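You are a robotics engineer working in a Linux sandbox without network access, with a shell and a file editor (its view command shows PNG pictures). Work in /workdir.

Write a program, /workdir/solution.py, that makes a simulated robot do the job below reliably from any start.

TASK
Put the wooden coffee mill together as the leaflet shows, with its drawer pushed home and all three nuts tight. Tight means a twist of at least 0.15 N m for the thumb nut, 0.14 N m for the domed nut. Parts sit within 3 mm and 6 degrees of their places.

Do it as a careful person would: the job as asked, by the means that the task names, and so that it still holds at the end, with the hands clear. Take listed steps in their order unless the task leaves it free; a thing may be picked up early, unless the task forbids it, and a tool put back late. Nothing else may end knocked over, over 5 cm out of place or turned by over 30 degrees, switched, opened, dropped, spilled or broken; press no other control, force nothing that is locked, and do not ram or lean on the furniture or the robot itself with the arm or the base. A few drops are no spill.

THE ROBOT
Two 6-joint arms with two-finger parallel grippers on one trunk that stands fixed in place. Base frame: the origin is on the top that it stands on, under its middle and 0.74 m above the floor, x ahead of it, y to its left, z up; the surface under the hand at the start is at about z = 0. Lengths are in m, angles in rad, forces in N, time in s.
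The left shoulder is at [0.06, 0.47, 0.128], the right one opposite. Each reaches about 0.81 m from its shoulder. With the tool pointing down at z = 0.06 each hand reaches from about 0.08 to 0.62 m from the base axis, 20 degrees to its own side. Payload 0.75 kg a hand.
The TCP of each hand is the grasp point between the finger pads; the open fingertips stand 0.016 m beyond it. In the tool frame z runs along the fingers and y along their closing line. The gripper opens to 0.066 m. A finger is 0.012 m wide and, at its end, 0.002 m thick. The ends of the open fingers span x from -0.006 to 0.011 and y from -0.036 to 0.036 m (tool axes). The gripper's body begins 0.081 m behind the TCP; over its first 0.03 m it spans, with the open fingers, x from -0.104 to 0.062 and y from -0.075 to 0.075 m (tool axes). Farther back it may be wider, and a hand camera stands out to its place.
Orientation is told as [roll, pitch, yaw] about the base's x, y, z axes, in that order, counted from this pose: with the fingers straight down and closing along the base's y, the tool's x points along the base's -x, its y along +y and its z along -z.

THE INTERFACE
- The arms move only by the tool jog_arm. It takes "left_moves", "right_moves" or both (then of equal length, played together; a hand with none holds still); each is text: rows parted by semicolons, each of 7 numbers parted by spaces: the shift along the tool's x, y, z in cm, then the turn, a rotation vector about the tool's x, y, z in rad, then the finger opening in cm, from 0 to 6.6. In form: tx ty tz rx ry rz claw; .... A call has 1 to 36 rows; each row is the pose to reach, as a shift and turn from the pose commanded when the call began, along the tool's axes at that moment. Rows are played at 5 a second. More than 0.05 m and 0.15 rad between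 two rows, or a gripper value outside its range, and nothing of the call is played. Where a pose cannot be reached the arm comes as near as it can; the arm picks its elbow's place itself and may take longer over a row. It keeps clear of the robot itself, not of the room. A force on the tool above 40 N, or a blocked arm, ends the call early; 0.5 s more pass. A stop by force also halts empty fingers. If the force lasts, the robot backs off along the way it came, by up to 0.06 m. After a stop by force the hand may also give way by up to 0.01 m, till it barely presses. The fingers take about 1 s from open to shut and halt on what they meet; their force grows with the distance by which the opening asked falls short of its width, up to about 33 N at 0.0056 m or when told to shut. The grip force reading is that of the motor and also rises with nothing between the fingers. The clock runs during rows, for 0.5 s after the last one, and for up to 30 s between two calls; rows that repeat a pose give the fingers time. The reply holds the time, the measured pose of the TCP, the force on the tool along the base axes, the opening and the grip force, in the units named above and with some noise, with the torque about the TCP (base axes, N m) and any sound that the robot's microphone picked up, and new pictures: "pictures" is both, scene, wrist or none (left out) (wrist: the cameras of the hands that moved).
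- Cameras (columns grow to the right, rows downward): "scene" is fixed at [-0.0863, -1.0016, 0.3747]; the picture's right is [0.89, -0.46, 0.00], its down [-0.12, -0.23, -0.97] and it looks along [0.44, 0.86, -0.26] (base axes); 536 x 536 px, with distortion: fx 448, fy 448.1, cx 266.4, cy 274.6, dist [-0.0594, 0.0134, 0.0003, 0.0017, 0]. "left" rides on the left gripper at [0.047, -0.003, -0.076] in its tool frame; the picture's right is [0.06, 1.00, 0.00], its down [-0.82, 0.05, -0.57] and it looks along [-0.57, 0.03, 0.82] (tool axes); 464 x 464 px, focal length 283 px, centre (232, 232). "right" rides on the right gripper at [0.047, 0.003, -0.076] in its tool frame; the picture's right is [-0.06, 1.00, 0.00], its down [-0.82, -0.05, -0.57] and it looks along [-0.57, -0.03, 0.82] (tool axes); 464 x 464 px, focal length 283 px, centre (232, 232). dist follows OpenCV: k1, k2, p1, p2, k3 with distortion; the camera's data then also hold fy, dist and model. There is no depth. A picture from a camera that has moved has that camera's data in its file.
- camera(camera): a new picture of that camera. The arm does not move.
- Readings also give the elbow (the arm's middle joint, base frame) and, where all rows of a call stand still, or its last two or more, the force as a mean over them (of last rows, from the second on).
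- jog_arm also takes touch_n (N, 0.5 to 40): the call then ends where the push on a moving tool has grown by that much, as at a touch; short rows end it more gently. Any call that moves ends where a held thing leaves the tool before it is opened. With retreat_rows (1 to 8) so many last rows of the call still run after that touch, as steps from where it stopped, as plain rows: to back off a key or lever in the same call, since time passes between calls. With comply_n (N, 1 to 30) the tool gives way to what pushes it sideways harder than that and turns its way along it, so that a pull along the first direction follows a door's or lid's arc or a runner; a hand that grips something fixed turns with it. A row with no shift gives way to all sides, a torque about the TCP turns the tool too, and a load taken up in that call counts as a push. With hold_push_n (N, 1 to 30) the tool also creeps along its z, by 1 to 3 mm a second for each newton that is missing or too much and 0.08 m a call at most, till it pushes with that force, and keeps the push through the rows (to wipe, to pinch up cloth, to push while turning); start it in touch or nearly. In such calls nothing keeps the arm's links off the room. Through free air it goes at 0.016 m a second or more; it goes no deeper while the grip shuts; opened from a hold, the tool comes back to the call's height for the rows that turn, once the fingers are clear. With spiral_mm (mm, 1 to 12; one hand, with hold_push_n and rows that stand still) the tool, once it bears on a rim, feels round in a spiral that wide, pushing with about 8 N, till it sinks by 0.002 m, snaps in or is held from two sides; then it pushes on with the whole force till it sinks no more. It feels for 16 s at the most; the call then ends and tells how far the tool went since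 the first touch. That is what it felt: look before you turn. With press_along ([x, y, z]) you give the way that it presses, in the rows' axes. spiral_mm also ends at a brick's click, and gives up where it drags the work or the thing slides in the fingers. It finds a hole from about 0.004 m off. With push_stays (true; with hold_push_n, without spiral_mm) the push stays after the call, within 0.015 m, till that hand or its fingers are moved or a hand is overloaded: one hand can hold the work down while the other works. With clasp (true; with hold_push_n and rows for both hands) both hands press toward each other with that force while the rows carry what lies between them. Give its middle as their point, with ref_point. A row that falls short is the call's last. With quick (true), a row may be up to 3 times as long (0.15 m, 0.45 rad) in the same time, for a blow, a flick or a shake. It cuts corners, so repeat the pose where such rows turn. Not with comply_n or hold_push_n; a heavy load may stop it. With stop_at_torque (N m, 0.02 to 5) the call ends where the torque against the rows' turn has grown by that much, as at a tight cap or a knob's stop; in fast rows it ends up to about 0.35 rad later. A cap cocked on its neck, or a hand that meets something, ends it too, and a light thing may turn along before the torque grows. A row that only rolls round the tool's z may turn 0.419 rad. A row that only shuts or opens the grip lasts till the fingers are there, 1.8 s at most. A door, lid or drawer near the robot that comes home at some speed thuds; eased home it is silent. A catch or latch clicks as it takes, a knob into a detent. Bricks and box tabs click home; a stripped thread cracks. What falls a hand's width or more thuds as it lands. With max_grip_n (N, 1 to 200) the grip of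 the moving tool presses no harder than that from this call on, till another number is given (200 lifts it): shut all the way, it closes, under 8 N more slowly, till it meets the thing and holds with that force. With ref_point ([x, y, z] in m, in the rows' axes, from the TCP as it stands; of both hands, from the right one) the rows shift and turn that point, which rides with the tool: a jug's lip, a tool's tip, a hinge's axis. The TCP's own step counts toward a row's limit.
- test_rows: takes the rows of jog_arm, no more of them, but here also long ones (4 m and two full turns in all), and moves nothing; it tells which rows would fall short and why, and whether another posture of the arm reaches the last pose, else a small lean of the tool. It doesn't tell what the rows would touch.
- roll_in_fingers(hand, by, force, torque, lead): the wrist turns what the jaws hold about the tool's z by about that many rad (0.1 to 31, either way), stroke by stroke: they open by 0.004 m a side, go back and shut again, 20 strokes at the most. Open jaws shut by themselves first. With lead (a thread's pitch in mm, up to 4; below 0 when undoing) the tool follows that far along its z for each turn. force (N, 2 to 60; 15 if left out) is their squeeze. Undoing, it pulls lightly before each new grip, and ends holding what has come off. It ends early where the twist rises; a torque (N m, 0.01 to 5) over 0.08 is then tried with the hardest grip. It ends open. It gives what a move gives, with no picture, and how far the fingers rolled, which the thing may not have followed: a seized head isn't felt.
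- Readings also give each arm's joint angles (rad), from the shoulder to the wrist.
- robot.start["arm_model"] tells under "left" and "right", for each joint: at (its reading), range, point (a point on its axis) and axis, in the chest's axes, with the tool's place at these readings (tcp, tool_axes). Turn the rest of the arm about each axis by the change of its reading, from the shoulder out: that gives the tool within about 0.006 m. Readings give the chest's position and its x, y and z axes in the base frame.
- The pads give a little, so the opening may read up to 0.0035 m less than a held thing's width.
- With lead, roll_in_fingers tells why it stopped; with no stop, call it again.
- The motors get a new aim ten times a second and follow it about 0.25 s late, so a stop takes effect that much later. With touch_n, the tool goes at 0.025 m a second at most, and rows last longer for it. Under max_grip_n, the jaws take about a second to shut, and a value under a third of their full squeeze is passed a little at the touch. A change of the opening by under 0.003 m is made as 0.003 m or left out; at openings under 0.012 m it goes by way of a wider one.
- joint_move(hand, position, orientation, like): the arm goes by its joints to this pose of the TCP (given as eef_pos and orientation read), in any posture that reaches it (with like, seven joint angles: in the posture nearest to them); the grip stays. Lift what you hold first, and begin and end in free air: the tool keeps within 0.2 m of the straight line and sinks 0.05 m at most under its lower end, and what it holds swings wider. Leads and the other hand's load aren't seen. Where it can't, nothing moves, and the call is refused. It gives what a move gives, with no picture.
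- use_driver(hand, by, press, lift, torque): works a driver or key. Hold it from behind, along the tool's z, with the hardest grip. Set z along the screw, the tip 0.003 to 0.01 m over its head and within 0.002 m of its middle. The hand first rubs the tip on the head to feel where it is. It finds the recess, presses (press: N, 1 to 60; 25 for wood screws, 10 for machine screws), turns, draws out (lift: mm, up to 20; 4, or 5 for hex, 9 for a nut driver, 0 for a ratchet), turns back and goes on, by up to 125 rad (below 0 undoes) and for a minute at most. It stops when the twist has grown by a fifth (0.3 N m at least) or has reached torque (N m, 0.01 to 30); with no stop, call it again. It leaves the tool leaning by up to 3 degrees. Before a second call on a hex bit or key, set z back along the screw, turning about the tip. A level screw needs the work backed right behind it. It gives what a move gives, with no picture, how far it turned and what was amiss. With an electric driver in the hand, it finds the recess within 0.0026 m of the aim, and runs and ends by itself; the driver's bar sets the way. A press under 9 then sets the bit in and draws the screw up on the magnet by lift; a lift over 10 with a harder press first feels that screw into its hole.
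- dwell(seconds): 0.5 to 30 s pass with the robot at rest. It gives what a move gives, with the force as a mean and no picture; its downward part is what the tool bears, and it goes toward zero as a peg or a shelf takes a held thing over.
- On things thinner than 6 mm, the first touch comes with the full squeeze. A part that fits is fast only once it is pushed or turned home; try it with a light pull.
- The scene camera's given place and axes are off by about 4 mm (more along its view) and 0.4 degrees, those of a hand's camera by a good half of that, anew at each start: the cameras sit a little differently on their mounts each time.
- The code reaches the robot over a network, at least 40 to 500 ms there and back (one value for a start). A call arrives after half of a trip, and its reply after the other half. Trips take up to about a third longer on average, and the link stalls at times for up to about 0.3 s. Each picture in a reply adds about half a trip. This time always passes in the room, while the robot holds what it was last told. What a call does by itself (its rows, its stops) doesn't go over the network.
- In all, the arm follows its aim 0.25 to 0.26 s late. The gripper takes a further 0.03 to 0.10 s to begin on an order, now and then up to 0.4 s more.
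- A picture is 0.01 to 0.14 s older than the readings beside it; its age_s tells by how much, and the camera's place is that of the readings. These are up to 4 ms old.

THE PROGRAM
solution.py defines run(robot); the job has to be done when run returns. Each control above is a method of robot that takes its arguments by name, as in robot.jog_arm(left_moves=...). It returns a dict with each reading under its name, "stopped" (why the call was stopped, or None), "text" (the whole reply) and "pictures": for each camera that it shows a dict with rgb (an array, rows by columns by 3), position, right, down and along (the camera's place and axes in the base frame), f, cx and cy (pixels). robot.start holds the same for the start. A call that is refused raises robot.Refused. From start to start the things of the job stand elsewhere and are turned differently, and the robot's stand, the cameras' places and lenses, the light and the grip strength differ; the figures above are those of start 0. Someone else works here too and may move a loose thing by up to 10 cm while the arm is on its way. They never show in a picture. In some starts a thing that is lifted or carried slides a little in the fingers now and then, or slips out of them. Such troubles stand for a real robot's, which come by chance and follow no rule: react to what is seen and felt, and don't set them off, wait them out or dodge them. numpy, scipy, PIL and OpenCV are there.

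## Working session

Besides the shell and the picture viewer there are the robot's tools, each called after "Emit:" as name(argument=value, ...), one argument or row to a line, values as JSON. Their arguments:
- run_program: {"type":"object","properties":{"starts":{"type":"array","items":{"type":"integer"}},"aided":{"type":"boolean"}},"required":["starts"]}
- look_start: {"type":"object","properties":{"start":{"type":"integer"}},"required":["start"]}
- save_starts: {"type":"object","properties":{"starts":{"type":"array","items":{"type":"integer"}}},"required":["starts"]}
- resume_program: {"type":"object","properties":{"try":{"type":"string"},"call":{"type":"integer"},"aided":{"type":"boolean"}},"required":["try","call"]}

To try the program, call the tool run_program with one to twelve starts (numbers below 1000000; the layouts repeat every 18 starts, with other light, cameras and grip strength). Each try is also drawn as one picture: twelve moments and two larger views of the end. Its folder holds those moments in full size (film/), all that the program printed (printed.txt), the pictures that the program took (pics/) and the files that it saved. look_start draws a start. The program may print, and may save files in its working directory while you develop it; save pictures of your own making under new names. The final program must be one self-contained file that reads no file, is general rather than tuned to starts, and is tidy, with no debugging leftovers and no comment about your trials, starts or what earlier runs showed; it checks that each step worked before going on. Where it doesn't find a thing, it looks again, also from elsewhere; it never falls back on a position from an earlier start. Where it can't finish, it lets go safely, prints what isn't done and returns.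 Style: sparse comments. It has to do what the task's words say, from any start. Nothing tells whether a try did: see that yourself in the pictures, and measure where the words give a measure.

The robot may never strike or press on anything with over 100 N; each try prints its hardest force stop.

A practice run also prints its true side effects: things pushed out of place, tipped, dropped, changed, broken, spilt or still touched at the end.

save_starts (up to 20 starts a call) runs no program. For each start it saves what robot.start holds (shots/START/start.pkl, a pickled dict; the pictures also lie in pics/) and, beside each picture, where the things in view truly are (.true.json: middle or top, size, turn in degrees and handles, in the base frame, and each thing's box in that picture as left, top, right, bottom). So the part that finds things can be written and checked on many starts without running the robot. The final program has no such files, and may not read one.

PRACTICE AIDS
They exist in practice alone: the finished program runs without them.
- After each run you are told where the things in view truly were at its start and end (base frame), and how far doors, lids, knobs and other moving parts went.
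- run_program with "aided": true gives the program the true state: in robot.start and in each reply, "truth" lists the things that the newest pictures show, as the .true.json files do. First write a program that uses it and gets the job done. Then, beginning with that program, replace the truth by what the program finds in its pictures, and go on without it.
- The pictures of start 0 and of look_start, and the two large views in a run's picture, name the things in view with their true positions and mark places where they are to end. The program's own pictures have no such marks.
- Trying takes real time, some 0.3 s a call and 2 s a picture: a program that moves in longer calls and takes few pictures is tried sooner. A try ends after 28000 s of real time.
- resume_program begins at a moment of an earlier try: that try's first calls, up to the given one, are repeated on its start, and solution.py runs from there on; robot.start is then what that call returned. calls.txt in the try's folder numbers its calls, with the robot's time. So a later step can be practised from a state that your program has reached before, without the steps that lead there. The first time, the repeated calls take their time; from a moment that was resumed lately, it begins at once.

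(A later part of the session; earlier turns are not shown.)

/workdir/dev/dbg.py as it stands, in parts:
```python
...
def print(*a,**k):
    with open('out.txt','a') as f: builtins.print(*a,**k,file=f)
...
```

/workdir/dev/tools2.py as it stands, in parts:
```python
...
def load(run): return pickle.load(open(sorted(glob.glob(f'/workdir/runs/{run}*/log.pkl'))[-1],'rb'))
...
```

```bash
cd /workdir; sed -n 340,700p dev/job.py; cat dev/fin.py dev/m5.py dev/m7.py dev/m8.py dev/off.py
```

```text
                return
            arm.grip(0)
            arm.move(self.pusher(self.box.T, x, out, 0.008), 0.006)
            arm.move(self.pusher(self.box.T, x, 0, -0.004), 0.002)
            arm.move(shift(z=0.01) @ self.pusher(self.box.T, x, 0, 0.015), 0.006)
            out, self.drawer.T = 0, self.box.T @ Drawer.seat
        raise Trouble('the drawer does not go home')

    def overlook(self, arm, T):
        """A clear pose over T, drawn back until the camera has the near edge of the box's top in view."""
        for rise in np.arange(0, 0.1, 0.01):
            camera = shift(z=rise) @ T @ arm.mount
            ray = camera[:3, :3] @ (0, -0.8, 1)
            near = camera[:3, 3] + ray * (0.095 - camera[2, 3]) / ray[2]
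            ahead = spin(heading(T))[:3, 0]
            back = shift(*-ahead * max(0, (near - self.box.T[:3, 3]) @ ahead + 0.095)) @ shift(z=rise) @ T
            if self.clear(arm, arm.reach(back)):
                return back
        return T

    def sink(self, arm, goal, height, lowest):
        """Lower the tool from height over goal until it is held up; tells how high it then is."""
        while True:
            before = arm.T[2, 3]
            height -= 0.005
            arm.go_on(shift(z=height) @ goal)
            reached = arm.T[2, 3] - goal[2, 3]
            if reached < lowest or reached - height > 0.008 and before - arm.T[2, 3] < 0.001 or reached - height > 0.014:
                note('sunk to %.1f' % (reached * 1000), (difference(arm.T, goal) * 1000).round(1)[[0, 1, 3, 4, 5]])
                return reached

    def place(self, arm, part, seat):
        """Lower the part in the hand on to its seat, or on to its thread."""
        def goal(height=0.0):
            return shift(z=height) @ B @ seat @ inv(arm.load[1])

        B, top, height = self.box.T, part.entries[0] + 0.02, part.entries[-1] + 0.004
        for attempt in range(6):
            view = self.look_from(arm, self.overlook(arm, goal(top)))
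            self.sight_load(arm, view)
            B = self.sight_box(view)
            if self.spare(arm, goal(), arm.width, top, [part]) <= (0 if part.keyed else 0.003):
                seat = self.plan(arm, part)[1]
            over = self.route(arm, goal(top), 0.02)
            arm.follow(over + arm.line(goal(height + 0.01), 0.008, over[-1])[1:], learn=0)
            view = arm.look()
            self.sight_load(arm, view)
            B = self.sight_box(view, B) @ spin(2.2 * attempt) @ shift(0.0008 * (attempt > 1)) @ spin(-2.2 * attempt)
            arm.settle(goal(height))
            reached = self.sink(arm, goal(), height, part.thread - 0.003)
            for turn in (0.3, -0.6, 0.9, -1.2, 1.45) if part.keyed else ():
                if 0.005 < reached < part.entries[0] - 0.005:
                    arm.roll(turn, 0.06)
                    seat = seat @ spin(-turn)
                    before, reached = reached, arm.T[2, 3] - goal()[2, 3]
                    note('wiggle', turn, 'reached %.1f' % (reached * 1000))
                    if reached < before - 0.002:
                        arm.goal = arm.line(goal(reached))[-1]
                        reached = self.sink(arm, goal(), reached, -0.003)
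            if reached < part.thread + 0.0035:
                return
            arm.relax(0)
            arm.move(shift(z=top - reached) @ arm.T, 0.006)
        raise Trouble('the %s does not go on' % part.name)

    def seated(self, view, part):
        """Whether the view shows the part at its seat."""
        B = self.sight_box(view)
        T = B @ part.seat @ spin(yaw_of(inv(B) @ part.T))
        spread = freedom(T, (0.7, 0.7, 2.5), (1, 1 + 20 * part.droop, 4 if part.period else 0))
        found = best(fit([view], part.shape, T @ pose(rotation((0, droop, 0)), (0, 0, 0.03 * droop)), spread, self.around(T, [part]), (8, 6, 4, 2.5))
                     for droop in {0, part.droop, 1.3 * part.droop})
        note('seated', part.name, '%.2f' % found.score, found.count, (difference(found.T, T) * 1000).round(1), show=(view, [(part.shape, found.T)] + self.around(T, [part])))
        if found.score < 0.35 or not part.seated(inv(B @ part.seat) @ found.T):
            return False
        part.T = self.box.T @ part.seat @ spin(yaw_of(inv(B) @ found.T))
        return True

    def centre_on(self, arm, nut, depth=0.0, wind=-WIND):
        """Put the open fingers round a nut on its thread, depth from the middle of the last joint."""
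        arm.opening = nut.width + 0.018
        arm.roll(wind - arm.q[5])
        centre = apply(self.sight_box(arm.look()) @ nut.seat, (0, 0, 0.019))
        miss = arm.settle(tool_pose(centre, heading(arm.T)) @ shift(-depth), 0.0006, 0.001)
        arm.relax(0)
        if norm(miss[:3]) > 0.004:
            raise Trouble('the fingers do not get round the %s' % nut.name)

    def shut_on(self, arm, nut):
        arm.grip(0)
        if abs(arm.width - nut.width + 0.0015) > 0.0015:
            note('bad hold', arm.width)
            return False
        return True

    def run_down(self, arm, nut):
        """Turn a nut, stroke by stroke, until it is felt to seat."""
        self.centre_on(arm, nut)
        for _ in range(4 + int(max(nut.to_turn, 0) / (2 * WIND))):
            if not self.shut_on(arm, nut):
                self.centre_on(arm, nut)
                continue
            start = arm.q[5]
            quick = np.clip(nut.to_turn - 1, 0, WIND - start)
            free = (quick < 0.1 or arm.roll(quick, 0.25, stop_at_torque=0.1))
            free = free and (WIND - arm.q[5] < 0.1 or arm.roll(WIND - arm.q[5], 0.08, stop_at_torque=0.1))
            nut.to_turn -= arm.q[5] - start
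            arm.grip(nut.width + 0.009)
            if not free:
                break
            arm.roll(-WIND - arm.q[5])
        note('run down, left %.1f' % nut.to_turn)

    def stroke(self, arm, torque):
        """A short turn; tells whether the wrist felt that torque."""
        felt = not arm.roll(0.53, 0.06, stop_at_torque=torque) and 'torque' in str(arm.reply['stopped'])
        note('stroke', torque, felt, arm.width, arm.reply['right_torque'][2], arm.reply['right_ft_force'][2], 'q6 %.2f' % (arm.q[5] + WIND), *[t['yaw'] for n, t in truth(SPY[0].last).items() if 'nut' in n and t['centre'][2] > 0.1])
        return felt

    def twist(self, arm, nut, torques):
        """Twist a seated nut, with a fresh hold in the middle of the pads each time, until one of the torques is felt."""
        for k, torque in enumerate(torques):
            self.centre_on(arm, nut, 0.003, 0.13 * k - WIND)
            felt = self.shut_on(arm, nut) and self.stroke(arm, torque)
            arm.grip(nut.width + 0.009)
            if felt:
                return True
        return False

    def bear_down(self, arm, nut):
        """Twist a nut on which the grip alone slips, with the fingertips pressed on its shoulder."""
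        shoulder = apply(self.sight_box(arm.look()) @ nut.seat, (0, 0, nut.shoulder + 0.0157))
        arm.move(shift(z=shoulder[2] + 0.012 - arm.T[2, 3]) @ arm.T, 0.005)
        arm.roll(-WIND - arm.q[5])
        goal = tool_pose(shoulder, heading(arm.T)) @ shift(-0.004)
        arm.grip(0.018)
        arm.settle(shift(z=0.005) @ goal, 0.0005)
        arm.go_on(shift(z=-0.014) @ goal, 0.003)
        if isinstance(nut, DomedNut):
            arm.grip(0)
        note('bear', (difference(arm.T, goal) * 1000).round(1)[:3])
        felt = self.stroke(arm, 0.18)
        arm.opening = arm.width + 0.004
        arm.relax(0)
        arm.move(shift(z=0.008) @ goal, 0.004)
        arm.grip(nut.width + 0.018)
        return felt

    def tighten(self, arm, nut):
        """Twist a nut as hard as the fingers can; tells whether it is seated."""
        if not self.twist(arm, nut, [0.1]):
            return False
        if (self.twist(arm, nut, TORQUES) or any(self.bear_down(arm, nut) for _ in range(4))
                or self.twist(arm, nut, [nut.torque] * 4)):
            return True
        if not self.twist(arm, nut, [0.11] * 2):
            return False
        print('The fingers slip on the %s before %.2f N m is felt.' % (nut.name, nut.torque))
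        return True

    def start_thread(self, arm, nut):
        arm.relax(0.5)
        start, nut.to_turn = arm.q[5], 2 * np.pi * nut.thread / nut.pitch
        arm.roll(WIND - start, 0.25, stop_at_torque=0.1)
        nut.to_turn -= arm.q[5] - start
        nut.T, arm.load = self.box.T @ nut.seat, None
        arm.grip(nut.width + 0.018)
        arm.relax(0)

    def screw_on(self, arm, nut):
        above = apply(self.box.T @ nut.seat, (0, 0, 0.045))
        nut.to_turn = max(nut.to_turn, 2 * np.pi * (inv(self.box.T @ nut.seat) @ nut.T)[2, 3] / nut.pitch)
        nut.T = self.box.T @ nut.seat
        if norm(arm.T[:2, 3] - above[:2]) > 0.005:
            arm.opening = nut.width + 0.018
            self.travel(arm, tool_pose(above, arm.bearing(above)))
        for _ in range(4):
            self.run_down(arm, nut)
            tell(NAMES[nut.name], 'crank', 'mill box')
            nut.tight = self.tighten(arm, nut)
            if nut.tight:
                arm.move(shift(z=0.025) @ arm.T, 0.005)
                return
        nut.mounted = False
        if nut.astray and nut.reversible and nut.to_turn < -40:
            self.take_back(arm, nut)
        raise Trouble('the %s does not come tight' % nut.name)

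    def take_back(self, arm, nut):
        """Lift a nut off its post: one that spins freely after a fall is upside down."""
        spot = spin(yaw_of(nut.T), nut.origin - nut.middle)
        self.pick(arm, nut, min((G for G, _ in nut.grasps()), key=lambda G: self.strain(arm, nut.T @ G)), nut.width)
        self.set_down(arm, spot)
        nut.reverse()

    def bar_crank(self):
        """Hold the shut left fingers level in the way of the crank's knob."""
        arm, centre = self.left, self.box.T[:3, 3]
        plane = shift(*centre) @ spin(arm.bearing(centre))
        goal = plane @ tool_pose((-0.084, 0, 0.178), 0, 1.3)
        arm.opening = 0
        # The wrist is straightened in the plane of the arm, where it cannot flip.
        way = [plane @ tool_pose((-0.2, 0, 0.22), 0, 0.2), goal @ shift(z=-0.06)]
        for T in way:
            self.travel(arm, T)
        self.way_back = way[::-1]
        arm.move(goal, 0.01)

    def unbar_crank(self):
        if self.way_back:
            self.left.move(self.way_back[0], 0.01)
            self.travel(self.left, self.way_back[1])
        self.way_back = None

    def turn_crank(self, nut):
        """Turn the crank, by its nut, to where the leaflet shows it."""
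        arm, crank = self.right, self.crank
        for tolerance in (0.03, 0.03, 0.04, 0.05, 0.06):
            arm.opening = OPEN
            centre = self.box.T[:3, 3] + (0, 0, 0.16)
            view = self.look_at(arm, centre, arm.bearing(centre), 0.75, 0.22)
            if view is None:
                break
            seat = self.sight_box(view) @ crank.seat
            found = best(fit([view], crank.shape, T, freedom(T, (0.7, 0.7, 0.7), (0.5, 2, 4)), self.around(T, [crank]), (8, 4, 2.5))
                         for _, T in search([view], crank.shape, seat, 0.002, crank.turns(0.07)))
            angle = yaw_of(inv(seat) @ found.T)
            note('crank at %.0f' % np.degrees(angle), '%.2f' % found.score, found.count, show=(view, [(crank.shape, found.T)]))
            tell('crank')
            crank.T = self.box.T @ crank.seat @ spin(angle)
            if found.score < FOUND:
                break
            if abs(angle) < tolerance:
                return
            angle = (angle + 0.7) % (2 * np.pi) - 0.7
            above = tool_pose(apply(self.box.T @ nut.seat, (0, 0, 0.045)), arm.bearing(centre))
            arm.opening = nut.width + 0.018
            self.travel(arm, above)
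            self.centre_on(arm, nut, wind=-angle / 2)
            if self.shut_on(arm, nut):
                arm.roll(angle, 0.12, stop_at_torque=0.12)
                crank.T = self.box.T @ crank.seat
            arm.grip(nut.width + 0.018)
            arm.move(shift(z=0.025) @ arm.T, 0.005)
        raise Trouble('the crank is not where the leaflet shows it')

    def sight_key(self, arm):
        """How the square on the shaft is turned."""
        arm.opening = OPEN
        top = self.box.T[:3, 3] + (0, 0, 0.15)
        view = self.look_at(arm, top, arm.bearing(top), 0.6, 0.16)
        if view:
            seat = self.sight_box(view) @ Shaft.seat
            found = best(fit([view], Shaft.mark, seat @ spin(turn), freedom(seat, (0.7, 0.7, 0.5), (0, 0, 6)),
                             self.around(seat, [self.shaft]), (4, 2.5)) for turn in self.shaft.turns(np.radians(10)))
            note('key %.0f' % np.degrees(wrap(yaw_of(inv(seat) @ found.T), np.pi / 2)), '%.2f' % found.score, found.count, show=(view, [(Shaft.shape, found.T)]))
            tell('burr shaft')
            if found.score > FOUND:
                self.shaft.T = self.box.T @ Shaft.seat @ spin(yaw_of(inv(seat) @ found.T))

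    def mount(self, arm, part):
        if part is self.collar:
            self.sight_key(arm)
        G, seat = self.plan(arm, part)
        self.pick(arm, part, G, part.width)
        self.place(arm, part, seat)
        if part.thread:
            self.start_thread(arm, part)
        else:
            self.release(arm)
        part.mounted = True

    def check(self, arm, part):
        """See that a part sits in its place, from a second side if need be."""
        arm.grip(OPEN)
        seated = self.seated(arm.look(), part)
        tell(NAMES[part.name], 'mill box')
        target = apply(self.box.T @ part.seat, part.middle)
        if not seated and not any(self.seated(view, part) for view in self.close_views(arm, target, 0.18)):
            part.mounted = part.tight = False
            raise Trouble('the %s does not sit in its place' % part.name)

    def step(self, arm, part):
        """One step of the leaflet, taken up from wherever it has got to."""
        if part is self.drawer:
            if not part.mounted:
                self.fit_drawer()
            self.push_drawer()
            if not self.workable(self.box.T, -0.003):
                self.slide_box(next(self.box_poses()))
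            return
        self.park(self.left if arm is self.right else self.right)
        if isinstance(part, DomedNut) and not part.tight:
            self.bar_crank()
        if not part.mounted:
            self.mount(arm, part)
        if part.thread and not part.tight:
            self.screw_on(arm, part)
        self.check(arm, part)
        if isinstance(part, DomedNut):
            self.unbar_crank()
            self.park(self.left)
            self.turn_crank(part)

    def let_go(self, arm):
        """Put down what the hand holds and draw it back."""
        if arm is self.left:
            self.unbar_crank()
        if arm.load:
            arm.move(shift(z=0.03) @ arm.T, 0.006)
            self.set_down(arm, arm.load[0].T)
        arm.grip(min(max(arm.opening, arm.width + 0.008), OPEN))

    def complete(self, part):
        arm = self.arms[part.hand]
        for attempt in range(ATTEMPTS):
            try:
                if attempt:
                    for hand in self.arms.values():
                        self.let_go(hand)
                    self.park(self.left if arm is self.right else self.right)
                    arm.opening = OPEN
                    self.find_box(arm)
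                if not part.mounted and (attempt or part.T is None):
                    self.retrieve(arm, part)
                return self.step(arm, part)
            except Trouble as trouble:
                print('Trouble with the %s: %s.' % (part.name, trouble))
                tell(NAMES[part.name], 'mill box')
        for hand in self.arms.values():
            self.let_go(hand)
        raise Trouble('the %s is not done' % part.name)

    def prepare(self):
        self.park(self.left)
        for arm in (self.right, self.left):
            self.calibrate(arm)
            self.survey(arm)
            self.park(arm)
        self.home = self.box.T


def run(robot):
    job, done = Job(robot), 0
    try:
        job.prepare()
        for part in job.steps:
            job.complete(part)
            done += 1
    except (Trouble, robot.Refused) as trouble:
        print('Giving up: %s.' % trouble)
    for arm in job.arms.values():
        try:
            job.let_go(arm)
            job.park(arm)
        except (Trouble, robot.Refused) as trouble:
            print('The %s hand is not clear: %s.' % (arm.name, trouble))
    if done < len(job.steps):
        print('Not done: %s.' % ', '.join(part.name for part in job.steps[done:]))
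    else:
        print('The mill is together.')
def main(job,robot):
    if job.box.T is None: job.prepare(); snapshot(job,'cal')
    for k,part in enumerate(job.steps):
        if k<getattr(job,'done',0): continue
        job.complete(part); job.done=k+1
        snapshot(job,'done%d'%k)
    for arm in job.arms.values(): job.park(arm)
    tell('')
DROP=dict(parts=None,seed=2,again=1)
def main(job,robot):
    if job.box.T is None: job.prepare(); snapshot(job,'cal')
    rng=np.random.default_rng(int(abs(job.box.T[0,3])*1e6)+DROP['seed']); dropped=[]
    _follow=Arm.follow
    def follow(self,path,*a,**k):
        if self.load and len(path)>9 and k.get('hold',2)==2 and not a and 'learn' not in k and dropped.count(self.load[0])<DROP['again'] and (DROP['parts'] is None or self.load[0].name in DROP['parts']):
            part,grip=self.load; dropped.append(part)
            aims=[b+self.lag(b,np.sign(b-a)) for a,b in zip(path,path[1:])]; aims=self.sweep(self.aim,aims[0],0.045)[1:-1]+aims
            n=min(len(aims),31); k=int(rng.integers(n//4,n)); aims=(aims+aims[-1:]*5)[:k+5]; origin=inv(self.chain.read(self.aim)); w=self.width
            rows=[' '.join('%.4f'%v for v in np.r_[D[:3,3]*100,rotvec(D[:3,:3]),0 if i<k else min(6.6,w*100+1.5)]) for i,D in enumerate(origin@self.chain.read(q) for q in aims)]
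            self.load=None; self.jog(rows,aims[-1]); self.forget(); part.T=self.T@grip; self.opening=min(OPEN,w+0.015)
            print('DROP',part.name,'row',k,'of',n,(self.chain.true(aims[k])@grip)[:3,3].round(3))
            raise Trouble('dropped')
        return _follow(self,path,*a,**k)
    Arm.follow=follow
    for k,part in enumerate(job.steps):
        if k<getattr(job,'done',0): continue
        job.complete(part); job.done=k+1
        snapshot(job,'done%d'%k)
    for arm in job.arms.values(): job.park(arm)
    tell('')
def main(job,robot):
    if job.box.T is None: job.prepare(); snapshot(job,'cal')
    for k,part in enumerate(job.steps):
        if k<getattr(job,'done',0): continue
        if k==6:
            part.reverse(); part.astray=True; job.park(job.left); job.retrieve(job.right,part)
        job.complete(part); job.done=k+1
        snapshot(job,'done%d'%k)
    for arm in job.arms.values(): job.park(arm)
    tell('')
exec(open('/workdir/dev/tools2.py').read())
def tell(*a): pass
class Stub: pass
def restore(run,name):
    d=load(run); s=pickle.loads(d['states'][name]); r=Stub(); r.start=d['start']
    job=Job(r); parts=[job.box]+job.steps+list(job.boards.values()); vars(job).update(s['job']); job.unseen=s['unseen']; job.calibration.covariance=s['cov']
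    for p,x in zip(parts,s['parts']): vars(p).update(x)
    for n,(x,e,l) in s['arms'].items():
        a=job.arms[n]; vars(a).update(x); a.chain.errors=e; a.load=l and (parts[l[0]],l[1])
    return job,d
```

```bash
cd /workdir; cat dev/parts.py dev/geo.py; cat dev/dbg.py
```

```text
# Shapes are in mm, with the origin at the middle of the underside. The mill's drawer side is -y.
def prism(half_x, half_y, z0, z1, x=0.0, y=0.0, corner=0.0):
    return np.array([x, y, (z0 + z1) / 2, half_x, half_y, (z1 - z0) / 2, corner]) / 1000


def drum(r, z0, z1, x=0.0, y=0.0):
    return prism(r, r, z0, z1, x, y, r)


def distance(points, solid):
    d = np.abs(points - solid[:3]) - solid[3:6]
    flat = d[:, :2] + solid[6]
    flat = np.linalg.norm(np.maximum(flat, 0), axis=1) + np.minimum(flat.max(1), 0) - solid[6]
    d = np.c_[flat, d[:, 2]]
    return np.linalg.norm(np.maximum(d, 0), axis=1) + np.minimum(d.max(1), 0)


def cloud(solids, step=0.008):
    """Points on the skins of solids."""
    points = []
    for s in solids:
        grid = np.stack(np.meshgrid(*[np.linspace(-h, h, int(2 * h / step) + 2) for h in s[3:6]]), -1).reshape(-1, 3)
        grid = grid[(np.abs(grid) > s[3:6] - 1e-6).any(1)]
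        if s[6]:
            grid[:, :2] *= np.minimum(1, s[6] / np.maximum(np.linalg.norm(grid[:, :2], axis=1, keepdims=True), 1e-9))
        points.append(grid + s[:3])
    return np.vstack(points)


def pinch(x, y, z, yaw, lean=0.0):
    """Tool pose with the pads at x, y and the lowest corner of the fingertips at height z (mm)."""
    T = tool_pose((0, 0, 0), yaw, lean)
    pad, tips = apply(T, (2.5, 0, 11)), apply(T, [(9.7, 0, 15.7), (-1, 0, 15.7)])
    return shift(*np.array([x - pad[0], y - pad[1], z - tips[:, 2].min()]) / 1000) @ T


OPEN = 0.066
PADS = shift(0.0025, 0, 0.011)
BOARD = 0.010
YAWS = np.radians(np.arange(0, 360, 15))
LEANS = np.radians([0, 10, 20, 30])
ALL_ROUND = np.radians(np.arange(-180, 180, 10))
FROM_BELOW = ALL_ROUND[np.abs(ALL_ROUND) > 1.5]
ACROSS = [spin(yaw) for yaw in YAWS]
ENDWISE = [pose(rotation((side * np.pi / 2, 0, 0))) for side in (1, -1)]
CAMERA_TILT = 0.607
HAND = cloud([prism(32.5, 75, -100, -67, -2.5), prism(16, 14, -100, -66, 46), prism(35, 23, -150, -95, -70),
              drum(32, -230, -100)], 0.011)


def finger_points():
    rings = []
    for s in np.r_[0, 4, 8:64:7]:
        corners = oblong(-1 - 0.364 * s, 9.7 + 0.2 * s, 0.1 * s, 2 + 0.44 * s, 15.7 - s)
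        rings += [np.linspace(a, b, int(norm(b - a) / 0.007) + 1, endpoint=False) for a, b in zip(corners, np.roll(corners, 1, 0))]
    return np.vstack(rings + [cloud([prism(28, 16, -67, -50, 4, 20)], 0.009)])


def hand_points(width, finger=finger_points()):
    finger = finger + (0, width / 2, 0)
    return np.vstack([HAND, finger, finger * (1, -1, 1)])


def finger_areas(width):
    """Convex sets of points, in the tool frame, that hold the fingers."""
    blade = [(9.7, -0.3, 15), (-0.9, -0.2, 15.2), (-25, 6.3, -51), (9.7, 2.5, 15), (23, 30, -48), (0, 30, -60)]
    root = [(31.7, 4.5, -50), (32.5, 25, -50), (32, 60, -52), (20, 6, -66), (20, 60, -66)]
    return [(np.array(p) + (0, width * 500, 0)) * (1, side, 1) / 1000 for p in (blade, root) for side in (1, -1)]


def finger_edges(width):
    lines = [[(9.69, -0.06, 15.67), (-1.04, -0.13, 15.54), (-23.1, 6.09, -45)], [(8.45, 1.23, 17), (16.89, 19.8, -25)],
             [(-14.34, 6.52, -48), (2.51, 1.79, -1.81), (5.39, 3.31, -17)]]
    return total(wire((np.array(line) + (0, width * 500, 0)) * (1, side, 1) / 1000, False)
                 for line in lines for side in (1, -1))


def straddles(centre, width, frames, leans=ALL_ROUND):
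    """(Tool pose, width) pairs for pads that close on centre (mm) along the y axes of the frames."""
    return [(shift(*np.divide(centre, 1000)) @ frame @ tool_pose((0, 0, 0), 0, lean) @ inv(PADS), width / 1000)
            for frame in frames for lean in leans]


def total(shapes):
    shapes = list(shapes)
    return sum(shapes[1:], shapes[0])


def square(half, z):
    return oblong(-half, half, -half, half, z)


class Part:
    """A piece of the mill. T is its pose, once seen, and seat its place in the frame of the box.

    mark is the detail that tells it from its look-alikes, period the turn that leaves it looking the same
    (0 if round), entries the heights over the seat where it first meets the mill, and droop how far it
    hangs there until it is clamped. falls are the turns (degrees about x and y) at which it can lie,
    holds the ways to take it for turning it over, and goal the tilt at which it is best left then.
    A reversible part looks the same upside down.
    """
    name, shape, mark, solids = '', None, None, []
    hand, width, gap, rest, period = 'right', 0.0, 0.016, BOARD, 0.0
    seat, entries, thread, pitch, keyed = np.eye(4), (), 0.0, 0.001, False
    falls, holds, goal, reversible, droop = (), [], 0.0, False, 0.0

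    def __init__(self):
        self.T, self.origin = None, None
        self.mounted = self.tight = self.astray = False
        self.to_turn = 0.0
        self.points = cloud(self.solids)
        self.middle = (self.shape.points.min(0) + self.shape.points.max(0)) / 2
        self.radius = np.linalg.norm(self.shape.points - self.middle, axis=1).max()

    def postures(self):
        """The ways it can rest on a flat top, with its middle over the origin."""
        turned = [pose(rotation(np.radians([x, y, 0]))) for x, y in ((0, 0), *self.falls)]
        return [shift(*-apply(T, self.middle)[:2], -apply(T, self.shape.points)[:, 2].min()) @ T for T in turned]

    def reverse(self):
        self.T = self.T @ shift(*self.middle) @ pose(rotation((np.pi, 0, 0))) @ shift(*-self.middle)

    def turns(self, step):
        return np.arange(0, (self.period or step) - 1e-6, step)

    def seats(self):
        return [self.seat @ spin(a) for a in (np.arange(0, 6.28, self.period) if self.period else YAWS)]

    def seated(self, off):
        """Whether it is in its place, given its pose in the frame of its seat."""
        return norm(off[:2, 3]) < 0.003 and abs(off[2, 3]) < 0.003 + 0.035 * self.droop and tilt_of(off) < 0.12 + self.droop

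    def engaged(self, off):
        """Whether it is so far on that the step goes on without taking it up again."""
        if self.thread:
            return norm(off[:2, 3]) < 0.003 and abs(off[2, 3]) < self.thread + 0.003 and tilt_of(off) < 0.2
        return self.seated(off)

    def overlaps(self, T, other, U):
        points = apply(inv(U) @ T, self.points)
        return min(distance(points, solid).min() for solid in other.solids) < -0.002


class Box(Part):
    name, width, rest, period = 'box', 0.042, 0.0, 2 * np.pi
    shape = (slab(-66, 66, -67, 67, 0, 10, 2.7) + block(-54.8, 54.8, -54.8, 54.8, 10, 85)
             + block(-62.9, 62.9, -62.9, 62.9, 85, 95) + wire(circle(20.7, 95))
             + total(lathe([(6.9, 95), (6.9, 134), (2.9, 134), (2.9, 152), (2, 153)], x, n=24) for x in (-50, 50))
             + wire(np.array([(-37.1, -55, 10), (-37.1, -55, 48.2), (37.1, -55, 48.2), (37.1, -55, 10)]) / 1000, False))
    solids = [prism(66, 67, 0, 10), prism(55, 55, 10, 85), prism(63, 63, 85, 95),
              drum(7, 95, 134, -50), drum(7, 95, 134, 50), drum(3, 134, 153, -50), drum(3, 134, 153, 50)]

    def grasps(self):
        return [(pinch(0, y, 86.5, yaw), 0) for y in (-41.5, 41.5) for yaw in (0, np.pi)]


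class LeftBoard(Part):
    shape = slab(-130, 130, -130, 130, 0, 10, 1, 12)
    solids = [prism(130, 130, 0, 10), drum(10, 10, 24, 20, 60)]


class RightBoard(Part):
    shape = slab(-120, 120, -130, 130, 0, 10, 1, 12)
    solids = [prism(120, 130, 0, 10), prism(4, 15, 10, 22, -25, 90), prism(4, 15, 10, 22, 25, 90),
              prism(6, 20, 10, 20, -50, 12), prism(6, 20, 10, 20, 35, 12)]


class Drawer(Part):
    name, hand, width, period = 'drawer', 'left', 0.004, 2 * np.pi
    mark = slab(-43, 43, -43, -35, 0, 43.5, 2.3) + lathe([(5, 0), (5, 7), (9, 10), (9, 18), (8.5, 19), (7.5, 19.5)], n=20).at(
        pose(rotation((np.pi / 2, 0, 0)), (0, -0.043, 0.0222)))
    shape = mark + loft([oblong(inset - 36, 36 - inset, inset - 35, 63 - inset, z) for inset, z in (
        (0, 0), (0, 34.4), (0.28, 35.45), (1.05, 36.22), (2.1, 36.5), (3.15, 36.22), (3.92, 35.45), (4.2, 34.4), (4.2, 4))])
    solids = [prism(36, 50, 0, 36, y=13), prism(43, 4, 0, 44, y=-39), prism(9, 10, 13, 31, y=-53)]
    seat, side = shift(0, -0.020, 0.010), 0.034
    falls = (0, 90), (0, -90)
    holds = straddles((30, 0, 18), 36.5, ENDWISE) + straddles((-30, 0, 18), 36.5, ENDWISE)

    def grasps(self):
        return [(pinch(34 * side, -19, 20, np.pi / 2, 0.21), 0) for side in (1, -1)]

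    def engaged(self, off):
        x, y, z = apply(off, (0, 0.063, 0))
        return abs(x) < 0.004 and y > -0.032 and abs(z) < 0.006 and abs(yaw_of(off)) < 0.15


class Ring(Part):
    name, hand, width, gap = 'burr ring', 'left', 0.040, 0.009
    shape = lathe([(20, 0), (20, 20), (27.1, 20), (27.1, 24), (20, 24), (20, 34), (16.5, 34), (15, 0)], closed=True)
    solids = [drum(20, 0, 34), drum(27, 20, 24)]
    seat, entries = shift(z=0.075), (0.020,)
    falls = (0, 70.5), (0, 125), (0, 180)
    holds = (straddles((0, 0, 9), 40, ACROSS, FROM_BELOW) + straddles((0, 0, 32.5), 40, ACROSS, ALL_ROUND[np.abs(ALL_ROUND) < 0.9])
             + straddles((0, 0, 17), 34, ENDWISE))

    def grasps(self):
        return [(pinch(0, 0, 25.5, yaw, lean), lean) for yaw in YAWS for lean in LEANS]


class Shaft(Part):
    name, hand, width, rest, period = 'burr shaft', 'left', 0.0112, 0.012, np.pi / 2
    mark = block(-3.2, 3.2, -3.2, 3.2, 95.4, 114.2)
    shape = (lathe([(4, 0), (4, 13), (13.2, 13), (13.9, 26), (5.75, 48.7), (5.75, 95.4)], n=24) + mark
             + lathe([(2.55, 114.2), (2.55, 125.5), (1.9, 126.2)], n=16))
    solids = [drum(4, 0, 13), drum(14, 13, 40), drum(5.6, 40, 126)]
    seat, entries = shift(z=0.054), (0.055, 0.043)
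    falls, holds, goal = ((0, 96.5),), straddles((0, 0, 56), 11.2, ACROSS) + straddles((0, 0, 20), 27, ACROSS), 1.68

    def grasps(self):
        leans = LEANS if tilt_of(self.T) < 0.5 else np.radians(np.arange(-70, 56, 5))
        return [(pinch(0, 0, 68, yaw, lean), abs(lean - 0.2)) for yaw in YAWS for lean in leans]


class Hopper(Part):
    name, hand, width = 'hopper', 'left', 0.002
    shape = (lathe([(26.8, 0), (26.8, 11), (37.1, 23.6), (38.6, 32.8), (36.9, 32.8), (35, 24), (21, 8.5), (21, 0)], closed=True)
             + wire(circle(35, 24)) + wire(circle(37.2, 23.6)))
    solids = [drum(27, 0, 15), drum(38.6, 15, 29)]
    seat, entries = shift(z=0.099), (0.081, 0.010)
    falls, holds = ((0, 66.4), (0, 180)), straddles((0, 0, 4), 53.6, ACROSS, FROM_BELOW)

    def grasps(self):
        return [(spin(yaw) @ pose(rotation((-0.19 * side, 0, 0)), (0, 0.0362 * side, 0.025)) @ pinch(0, 0, 0, 0, lean), lean)
                for yaw in YAWS for lean in LEANS for side in (1, -1)]


class Bridge(Part):
    name, width, rest, period = 'bridge', 0.022, 0.022, np.pi
    shape = (block(-61.3, 61.3, -11, 11, 0, 7) + wire(circle(6.3, 7))
             + total(wire(circle(3.65, 7, x, n=18)) for x in (-50, 50)))
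    solids = [prism(61, 11, 0, 7)]
    seat, entries = shift(z=0.134), (0.046,)
    falls, reversible = ((90, 0),), True
    holds = [hold for x in (-40, 0, 40) for hold in straddles((x, 0, 4), 22, ACROSS[::12]) + straddles((x, 0, 3.5), 7, ENDWISE)]

    def grasps(self):
        return [(pinch(0, 0, z, yaw, lean), lean + (z > 0)) for z in (-1.5, 1.5) for yaw in (0, np.pi) for lean in LEANS[:2]]


class ThumbNut(Part):
    name, width = 'thumb nut', 0.022
    mark = wire(circle(3.25, 12, n=18))
    shape = lathe([(10.3, 0), (11, 0.8), (11, 11), (10, 12)]) + mark
    solids = [drum(11, 0, 12)]
    entries, thread, shoulder, torque, reversible = (0.012,), 0.006, 0.012, 0.15, True
    falls, holds = ((0, 90),), straddles((0, 0, 6), 22, ACROSS) + straddles((0, 0, 6), 12, ENDWISE)

    def __init__(self, x):
        super().__init__()
        self.seat = shift(x, 0, 0.141)

    def grasps(self):
        return [(tool_pose((0, 0, 0.0187), yaw), 0) for yaw in YAWS]


class Collar(Part):
    name, width, period = 'collar', 0.035, np.pi / 2
    angles = np.radians(20.5 + np.add.outer(np.arange(12) * 30, (-9.5, -5.5, 5.5, 9.5))).ravel()
    teeth = np.tile((16.65, 18.4, 18.4, 16.65), 12)[:, None] * np.c_[np.cos(angles), np.sin(angles), np.zeros(48)] / 1000
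    mark = wire(square(3.85, 9))
    shape = loft([teeth, teeth + (0, 0, 0.009)]) + mark
    solids = [drum(18, 0, 9)]
    seat, entries, keyed, reversible = shift(z=0.1494), (0.0306,), True, True
    falls, holds = ((0, 90),), straddles((0, 0, 4.5), 35, ACROSS) + straddles((0, 0, 4.5), 9, ENDWISE)

    def grasps(self):
        return [(pinch(0, 0, 2.5, yaw), 0) for yaw in YAWS]


class Crank(Part):
    name, width, rest, period = 'crank', 0.022, 0.020, 2 * np.pi
    mark = lathe([(6, 5), (6, 10.8), (13, 20.4), (13, 34.6), (10.3, 39.8)], 85, n=24)
    shape = lathe([(11, 0), (11, 11)]) + wire(square(3.8, 11)) + block(9.5, 92, -6, 6, 0, 5) + mark
    solids = [drum(11, 0, 11), prism(42, 6, 0, 5, 50), drum(13, 5, 40, 85)]
    seat, entries, keyed = shift(z=0.1584), (0.0216,), True
    falls, droop = ((90, 0), (-90, 0)), 0.2
    holds = straddles((85, 0, 27), 26, ACROSS) + straddles((0, 0, 5.5), 11, ENDWISE)

    def grasps(self):
        return [(pinch(0, 0, 2.5, yaw, lean), lean) for yaw in (0, np.pi) for lean in LEANS[:2]]


class DomedNut(Part):
    name, width = 'domed nut', 0.022
    mark = lathe([(9.2, 11), (8.6, 13.6), (6.9, 16.3), (4, 18.3), (1, 19)])
    shape = lathe([(11, 0), (11, 10), (10, 11)]) + mark
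    solids = [drum(11, 0, 19)]
    seat, entries, thread, pitch = shift(z=0.1694), (0.0106,), 0.0045, 0.00075
    shoulder, torque = 0.011, 0.14
    falls, holds = ((0, 90), (0, 123)), straddles((0, 0, 5.5), 22, ACROSS) + straddles((0, 0, 9.5), 19, ENDWISE)
    grasps = ThumbNut.grasps


import cv2
import numpy as np
from scipy.spatial.transform import Rotation as Rot

DOWN = np.diag([-1.0, 1.0, -1.0])
UP = np.array([0.0, 0.0, 1.0])


def rotation(v):
    return cv2.Rodrigues(np.asarray(v, float))[0]


def rotvec(R):
    return Rot.from_matrix(R).as_rotvec()


def pose(R=None, p=(0, 0, 0)):
    T = np.eye(4)
    if R is not None:
        T[:3, :3] = R
    T[:3, 3] = p
    return T


def shift(x=0.0, y=0.0, z=0.0):
    return pose(None, (x, y, z))


def spin(yaw, p=(0, 0, 0)):
    return pose(rotation((0, 0, yaw)), p)


def inv(T):
    return pose(T[:3, :3].T, -T[:3, :3].T @ T[:3, 3])


def apply(T, p):
    return np.asarray(p, float) @ T[:3, :3].T + T[:3, 3]


def difference(A, B):
    """Shift and turn, in the outer frame's axes, that take B to A."""
    return np.r_[A[:3, 3] - B[:3, 3], rotvec(A[:3, :3] @ B[:3, :3].T)]


def moved(T, d):
    return pose(rotation(d[3:]) @ T[:3, :3], T[:3, 3] + d[:3])


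def yaw_of(T):
    return np.arctan2(T[1, 0] - T[0, 1], T[0, 0] + T[1, 1])


def tilt_of(T):
    return np.arccos(np.clip(T[2, 2], -1, 1))


def wrap(a, period=2 * np.pi):
    return (a + period / 2) % period - period / 2


def norm(v):
    return float(np.linalg.norm(v))


def tool_pose(p, yaw=0.0, lean=0.0):
    """Fingers down, camera side facing along yaw, fingertips leaning forward by lean."""
    return pose(rotation((0, 0, yaw)) @ rotation((0, -lean, 0)) @ DOWN, p)


def read_pose(reply, hand):
    return pose(Rot.from_euler('xyz', reply[hand + '_orientation']).as_matrix() @ DOWN, reply[hand + '_eef_pos'])


import pickle, time, base64, zlib, traceback
from PIL import Image
np.set_printoptions(precision=4,suppress=True,linewidth=200)
import builtins
def print(*a,**k):
    with open('out.txt','a') as f: builtins.print(*a,**k,file=f)
LOG=[]; VIEWS=[]; TAG=['']; SHOWN=[]; SPY=[]
def note(*a,show=None):
    if show:
        v,items=show; SHOWN.append((v.i,[(next((c.__name__ for c in Part.__subclasses__() if c.shape is s),None),T) for s,T in items],v.T,a[0]))
        a=a+('<%d v%d>'%(len(SHOWN)-1,v.i),)
    print('[%d]'%SPY[0].n,*a)
class Spy:
    def __init__(s, robot, n=0): s._r=robot; s.start=robot.start; s.Refused=robot.Refused; s.n=n; s.last=robot.start; SPY.append(s)
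    def __getattr__(s,k):
        f=getattr(s._r,k)
        def g(**kw):
            a=f(**kw); s.n+=1
            if 'truth' in a: s.last=a
            extra=[l for l in a['text'].split('\n') if not l.startswith(('left_','right_','time_s','chest','truth'))and 'allow a turn' not in l and 'stops so far' not in l]
            if (extra and k!='camera') or a['stopped']: print('  [%d] %s NOTE'%(s.n,k), '|'.join(extra or [a['stopped']]).replace('; the commanded pose is now the measured one',''))
            LOG.append((k,kw,{x:y for x,y in a.items() if x!='pictures'}))
            return a
        return g
def truth(reply):
    T={}
    for t in reply.get('truth') or []: T[t['name'] if t['name'] not in T else t['name']+'2']=t
    return T
def tpose(t): return spin(np.radians(t['yaw']), (t['centre'][0],t['centre'][1],t['foot_top_z'][0]))
NAMES={'drawer':'grounds drawer','burr ring':'burr ring','burr shaft':'burr shaft','hopper':'brass hopper','bridge':'shaft bridge','thumb nut':'thumb nut','collar':'notched collar','crank':'mill crank','domed nut':'domed nut','box':'mill box'}
def tell(*names):
    T=truth(SPY[0].last); b=T.get('mill box'); out=[]
    for n,t in T.items():
        if any(x in n for x in names):
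            if n=='mill box' or not b: out.append('%s %s %d/%d'%(n,t['centre'][:2],t['yaw'],t['tilt']))
            else: out.append('%s %s %d/%d'%(n,(apply(inv(tpose(b)),t['centre'])*1000).round().astype(int),t['yaw']-b['yaw'],t['tilt']))
    if out: print('   TRUTH','; '.join(out))
_look=Arm.look
def look(self,*a,**k):
    v=_look(self,*a,**k); v.i=len(VIEWS)
    VIEWS.append(dict(n=self.name,tag=TAG[0],call=self.robot.n,rgb=v.rgb,f=v.f,q=v.q,width=v.width,T=v.T,tool=v.tool,mount=self.mount,truth=self.robot.last.get('truth'),load=self.load and (type(self.load[0]).__name__,self.load[1])))
    return v
Arm.look=look
STATES={}
def plain(o): return {k:v for k,v in vars(o).items() if isinstance(v,(np.ndarray,float,int,bool,str,type(None),np.floating)) and k!='points'}
def snapshot(job,name):
    parts=[job.box]+job.steps+list(job.boards.values())
    s=dict(call=SPY[0].n,job=plain(job),unseen=dict(job.unseen),parts=[plain(p) for p in parts],cov=job.calibration.covariance,
           start={k:SPY[0].start[k] for k in ('arm_model','chest position')},
           arms={n:(plain(a),a.chain.errors,a.load and (parts.index(a.load[0]),a.load[1])) for n,a in job.arms.items()})
    STATES[name]=pickle.dumps(s); print('== STATE',name,'call',SPY[0].n,'t',SPY[0].last.get('time_s'))
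def begin(robot):
    if 'RESUME' not in globals(): return Job(Spy(robot))
    s=pickle.loads(zlib.decompress(base64.b64decode(RESUME))); spy=Spy(robot,s['call'])
    spy.start=dict(robot.start,**s['start']); cam=dict(right=(1,0,0),down=(0,1,0),along=(0,0,1),position=(0,0,0)); spy.start['pictures']=dict(left=cam,right=cam)
    job=Job(spy); parts=[job.box]+job.steps+list(job.boards.values()); vars(job).update(s['job']); job.unseen=s['unseen']; job.calibration.covariance=s['cov']
    for p,d in zip(parts,s['parts']): vars(p).update(d)
    for n,(d,e,l) in s['arms'].items():
        a=job.arms[n]; vars(a).update(d); a.chain.errors=e; a.load=l and (parts[l[0]],l[1])
    r=spy.dwell(seconds=0.5)
    for a in job.arms.values():
        q=a.q; a.note(r); a.aim=a.aim+a.q-q; a.goal=a.q
        if np.abs(a.q-q).max()>0.01: print('resumed off',a.name,a.q-q); assert np.abs(a.q-q).max()<0.04
    return job
def dump(**more): pickle.dump(dict(start=SPY[0].start,log=LOG,views=VIEWS,shown=SHOWN,states=STATES,**more), open('log.pkl','wb'))
def run(robot):
    job=begin(robot)
    try: main(job,SPY[0])
    except Exception: print(traceback.format_exc())
    finally: dump(box=job.box.T)
```

```bash
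cd /workdir; export OMP_NUM_THREADS=1; tail -40 runs/044_start128/out.txt | cut -c1-220; python3 - <<'E'
import pickle,numpy as np
d=pickle.load(open('runs/044_start128/log.pkl','rb'))
L=d['log']; print(len(L))
for i in range(165,min(len(L),176)):
    c,k,r=L[i]
    print(i,c,{a:(b if not isinstance(b,str) else len(b.split(';'))) for a,b in k.items()}, r.get('left_joint angles'), r.get('left_eef_pos'), r.get('left_elbow'))
    if 'body' in r.get('text',''): print(r['text'][:900])
E
```

```text
[180] plan burr ring cost 1.78 yaw [122. -77.] lean 20.0
[180] plan burr ring cost 1.78 yaw [122. -77.] lean 20.0
  [181] jog_arm NOTE left hand out of reach, approached as far as the arm can: row 19 (row 19: the arm would meet the robot's body; short by 0.003 m and 0.122 rad)
Trouble with the burr ring: the left hand was stopped: out of reach.
   TRUTH mill box [0.266, -0.055] -92/0; burr ring [-407  -24   34] -28/69
[185] find box 0.78 483 [-0.3  0.1 -0.6 -1.2] <25 v62>
[191] inspect burr ring 3 0.65/0.68 791.0 tilt 70 [262. 355.  35.] <26 v63>
   TRUTH mill box [0.266, -0.055] -92/0; burr ring [-407  -24   34] -28/69
[191] plan burr ring cost 1.78 yaw [122. -77.] lean 20.0
[191] plan burr ring cost 1.78 yaw [122. -77.] lean 20.0
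  [192] jog_arm NOTE left hand out of reach, approached as far as the arm can: row 19 (row 19: the arm would meet the robot's body; short by 0.003 m and 0.122 rad)
Trouble with the burr ring: the left hand was stopped: out of reach.
   TRUTH mill box [0.266, -0.055] -92/0; burr ring [-407  -24   34] -28/69
[196] find box 0.78 480 [ 0.6 -0.  -0.8  1.4] <27 v66>
[202] inspect burr ring 3 0.65/0.66 798.0 tilt 70 [263. 355.  35.] <28 v67>
   TRUTH mill box [0.266, -0.055] -92/0; burr ring [-407  -24   34] -28/69
[202] plan burr ring cost 1.78 yaw [122. -77.] lean 20.0
[202] plan burr ring cost 1.78 yaw [122. -77.] lean 20.0
  [203] jog_arm NOTE left hand out of reach, approached as far as the arm can: row 19 (row 19: the arm would meet the robot's body; short by 0.002 m and 0.105 rad)
Trouble with the burr ring: the left hand was stopped: out of reach.
   TRUTH mill box [0.266, -0.055] -92/0; burr ring [-407  -24   34] -28/69
[207] find box 0.78 476 [-0.2 -0.5 -0.4  1.4] <29 v70>
[213] inspect burr ring 3 0.65/0.67 789.0 tilt 70 [263. 355.  35.] <30 v71>
   TRUTH mill box [0.266, -0.055] -92/0; burr ring [-407  -24   34] -28/69
[213] plan burr ring cost 1.78 yaw [122. -77.] lean 20.0
[213] plan burr ring cost 1.78 yaw [122. -77.] lean 20.0
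  [214] jog_arm NOTE left hand out of reach, approached as far as the arm can: row 19 (row 19: the arm would meet the robot's body; short by 0.003 m and 0.122 rad)
Trouble with the burr ring: the left hand was stopped: out of reach.
   TRUTH mill box [0.266, -0.055] -92/0; burr ring [-407  -24   34] -28/69
Traceback (most recent call last):
  File "solution.py", line 2105, in run
    try: main(job,SPY[0])
         ~~~~^^^^^^^^^^^^
  File "solution.py", line 2112, in main
    job.complete(part); job.done=k+1
    ~~~~~~~~~~~~^^^^^^
  File "solution.py", line 2029, in complete
    raise Trouble('the %s is not done' % part.name)
<run_path>.Trouble: the burr ring is not done

216
165 jog_arm {'left_moves': 12} [0.262, -0.436, 0.0, 2.442, -0.007, 1.168, -1.26] [0.2469, 0.4211, 0.0992] [-0.0111, 0.4889, 0.4249]
166 camera {'camera': 1} None None None
167 jog_arm {'left_moves': 21} [0.775, -0.401, 0.0, 2.409, 0.023, 1.161, 1.232] [0.203, 0.324, 0.1013] [0.0149, 0.514, 0.427]
168 camera {'camera': 1} None None None
169 jog_arm {'left_moves': 30} [1.189, -0.459, 0.0, 2.632, -0.421, 1.199, 0.07] [0.1795, 0.3763, 0.0725] [0.0302, 0.544, 0.4229]
time_s: 446.6
left_eef_pos: [0.1795, 0.3763, 0.0725]
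left_orientation: [0.372, 0.232, -1.276]
left_ft_force: [3.7, -4.8, -0.5]
left_torque: [-0.24, 0.02, -0.04]
left_grip_width: 0.066
left_gripper_force: 0.0
left_joint angles: [1.189, -0.459, 0.0, 2.632, -0.421, 1.199, 0.07]
left_elbow: [0.0302, 0.544, 0.4229]
left hand out of reach, approached as far as the arm can: row 19 (row 19: the arm would meet the robot's body; short by 0.003 m and 0.122 rad)
right_eef_pos: [0.2971, -0.3083, 0.2475]
right_orientation: [0.026, -0.153, 1.728]
right_ft_force: [-0.1, 0.1, 0.5]
right_torque: [-0.01, 0.01, 0.0]
right_grip_width: 0.066
right_gripper_force: 0.0
right_joint angles: [0.492, -0.26, 0.0, 1.792, 0.154, 1.583, -1.234]
right_elbow: [0.0428, -0.4791, 0.4329]
left joints allow a turn about the tool's z of: [0.0, -1.222]
chest position: [0.0002, 0.0, 0.1281]
chest axes: [[1.0, 0.0, 0.0], [0.0, 1.0
170 jog_arm {'left_moves': 2} [1.19, -0.459, 0.0, 2.632, -0.421, 1.199, 0.07] [0.1794, 0.3766, 0.0724] [0.0302, 0.544, 0.4229]
171 jog_arm {'right_moves': 2} [1.19, -0.459, 0.0, 2.634, -0.421, 1.201, 0.07] [0.1793, 0.3768, 0.0723] [0.0302, 0.544, 0.4229]
172 jog_arm {'left_moves': 14} [1.215, 0.037, 0.0, 1.499, -0.002, 1.436, -0.002] [0.2007, 0.0913, 0.2388] [0.0851, 0.404, 0.4262]
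173 camera {'camera': 1} None None None
174 jog_arm {'left_moves': 14} [0.553, -0.559, 0.0, 2.519, 0.007, 1.211, 0.016] [0.198, 0.3832, 0.1004] [-0.032, 0.5269, 0.4139]
175 camera {'camera': 1} None None None
```

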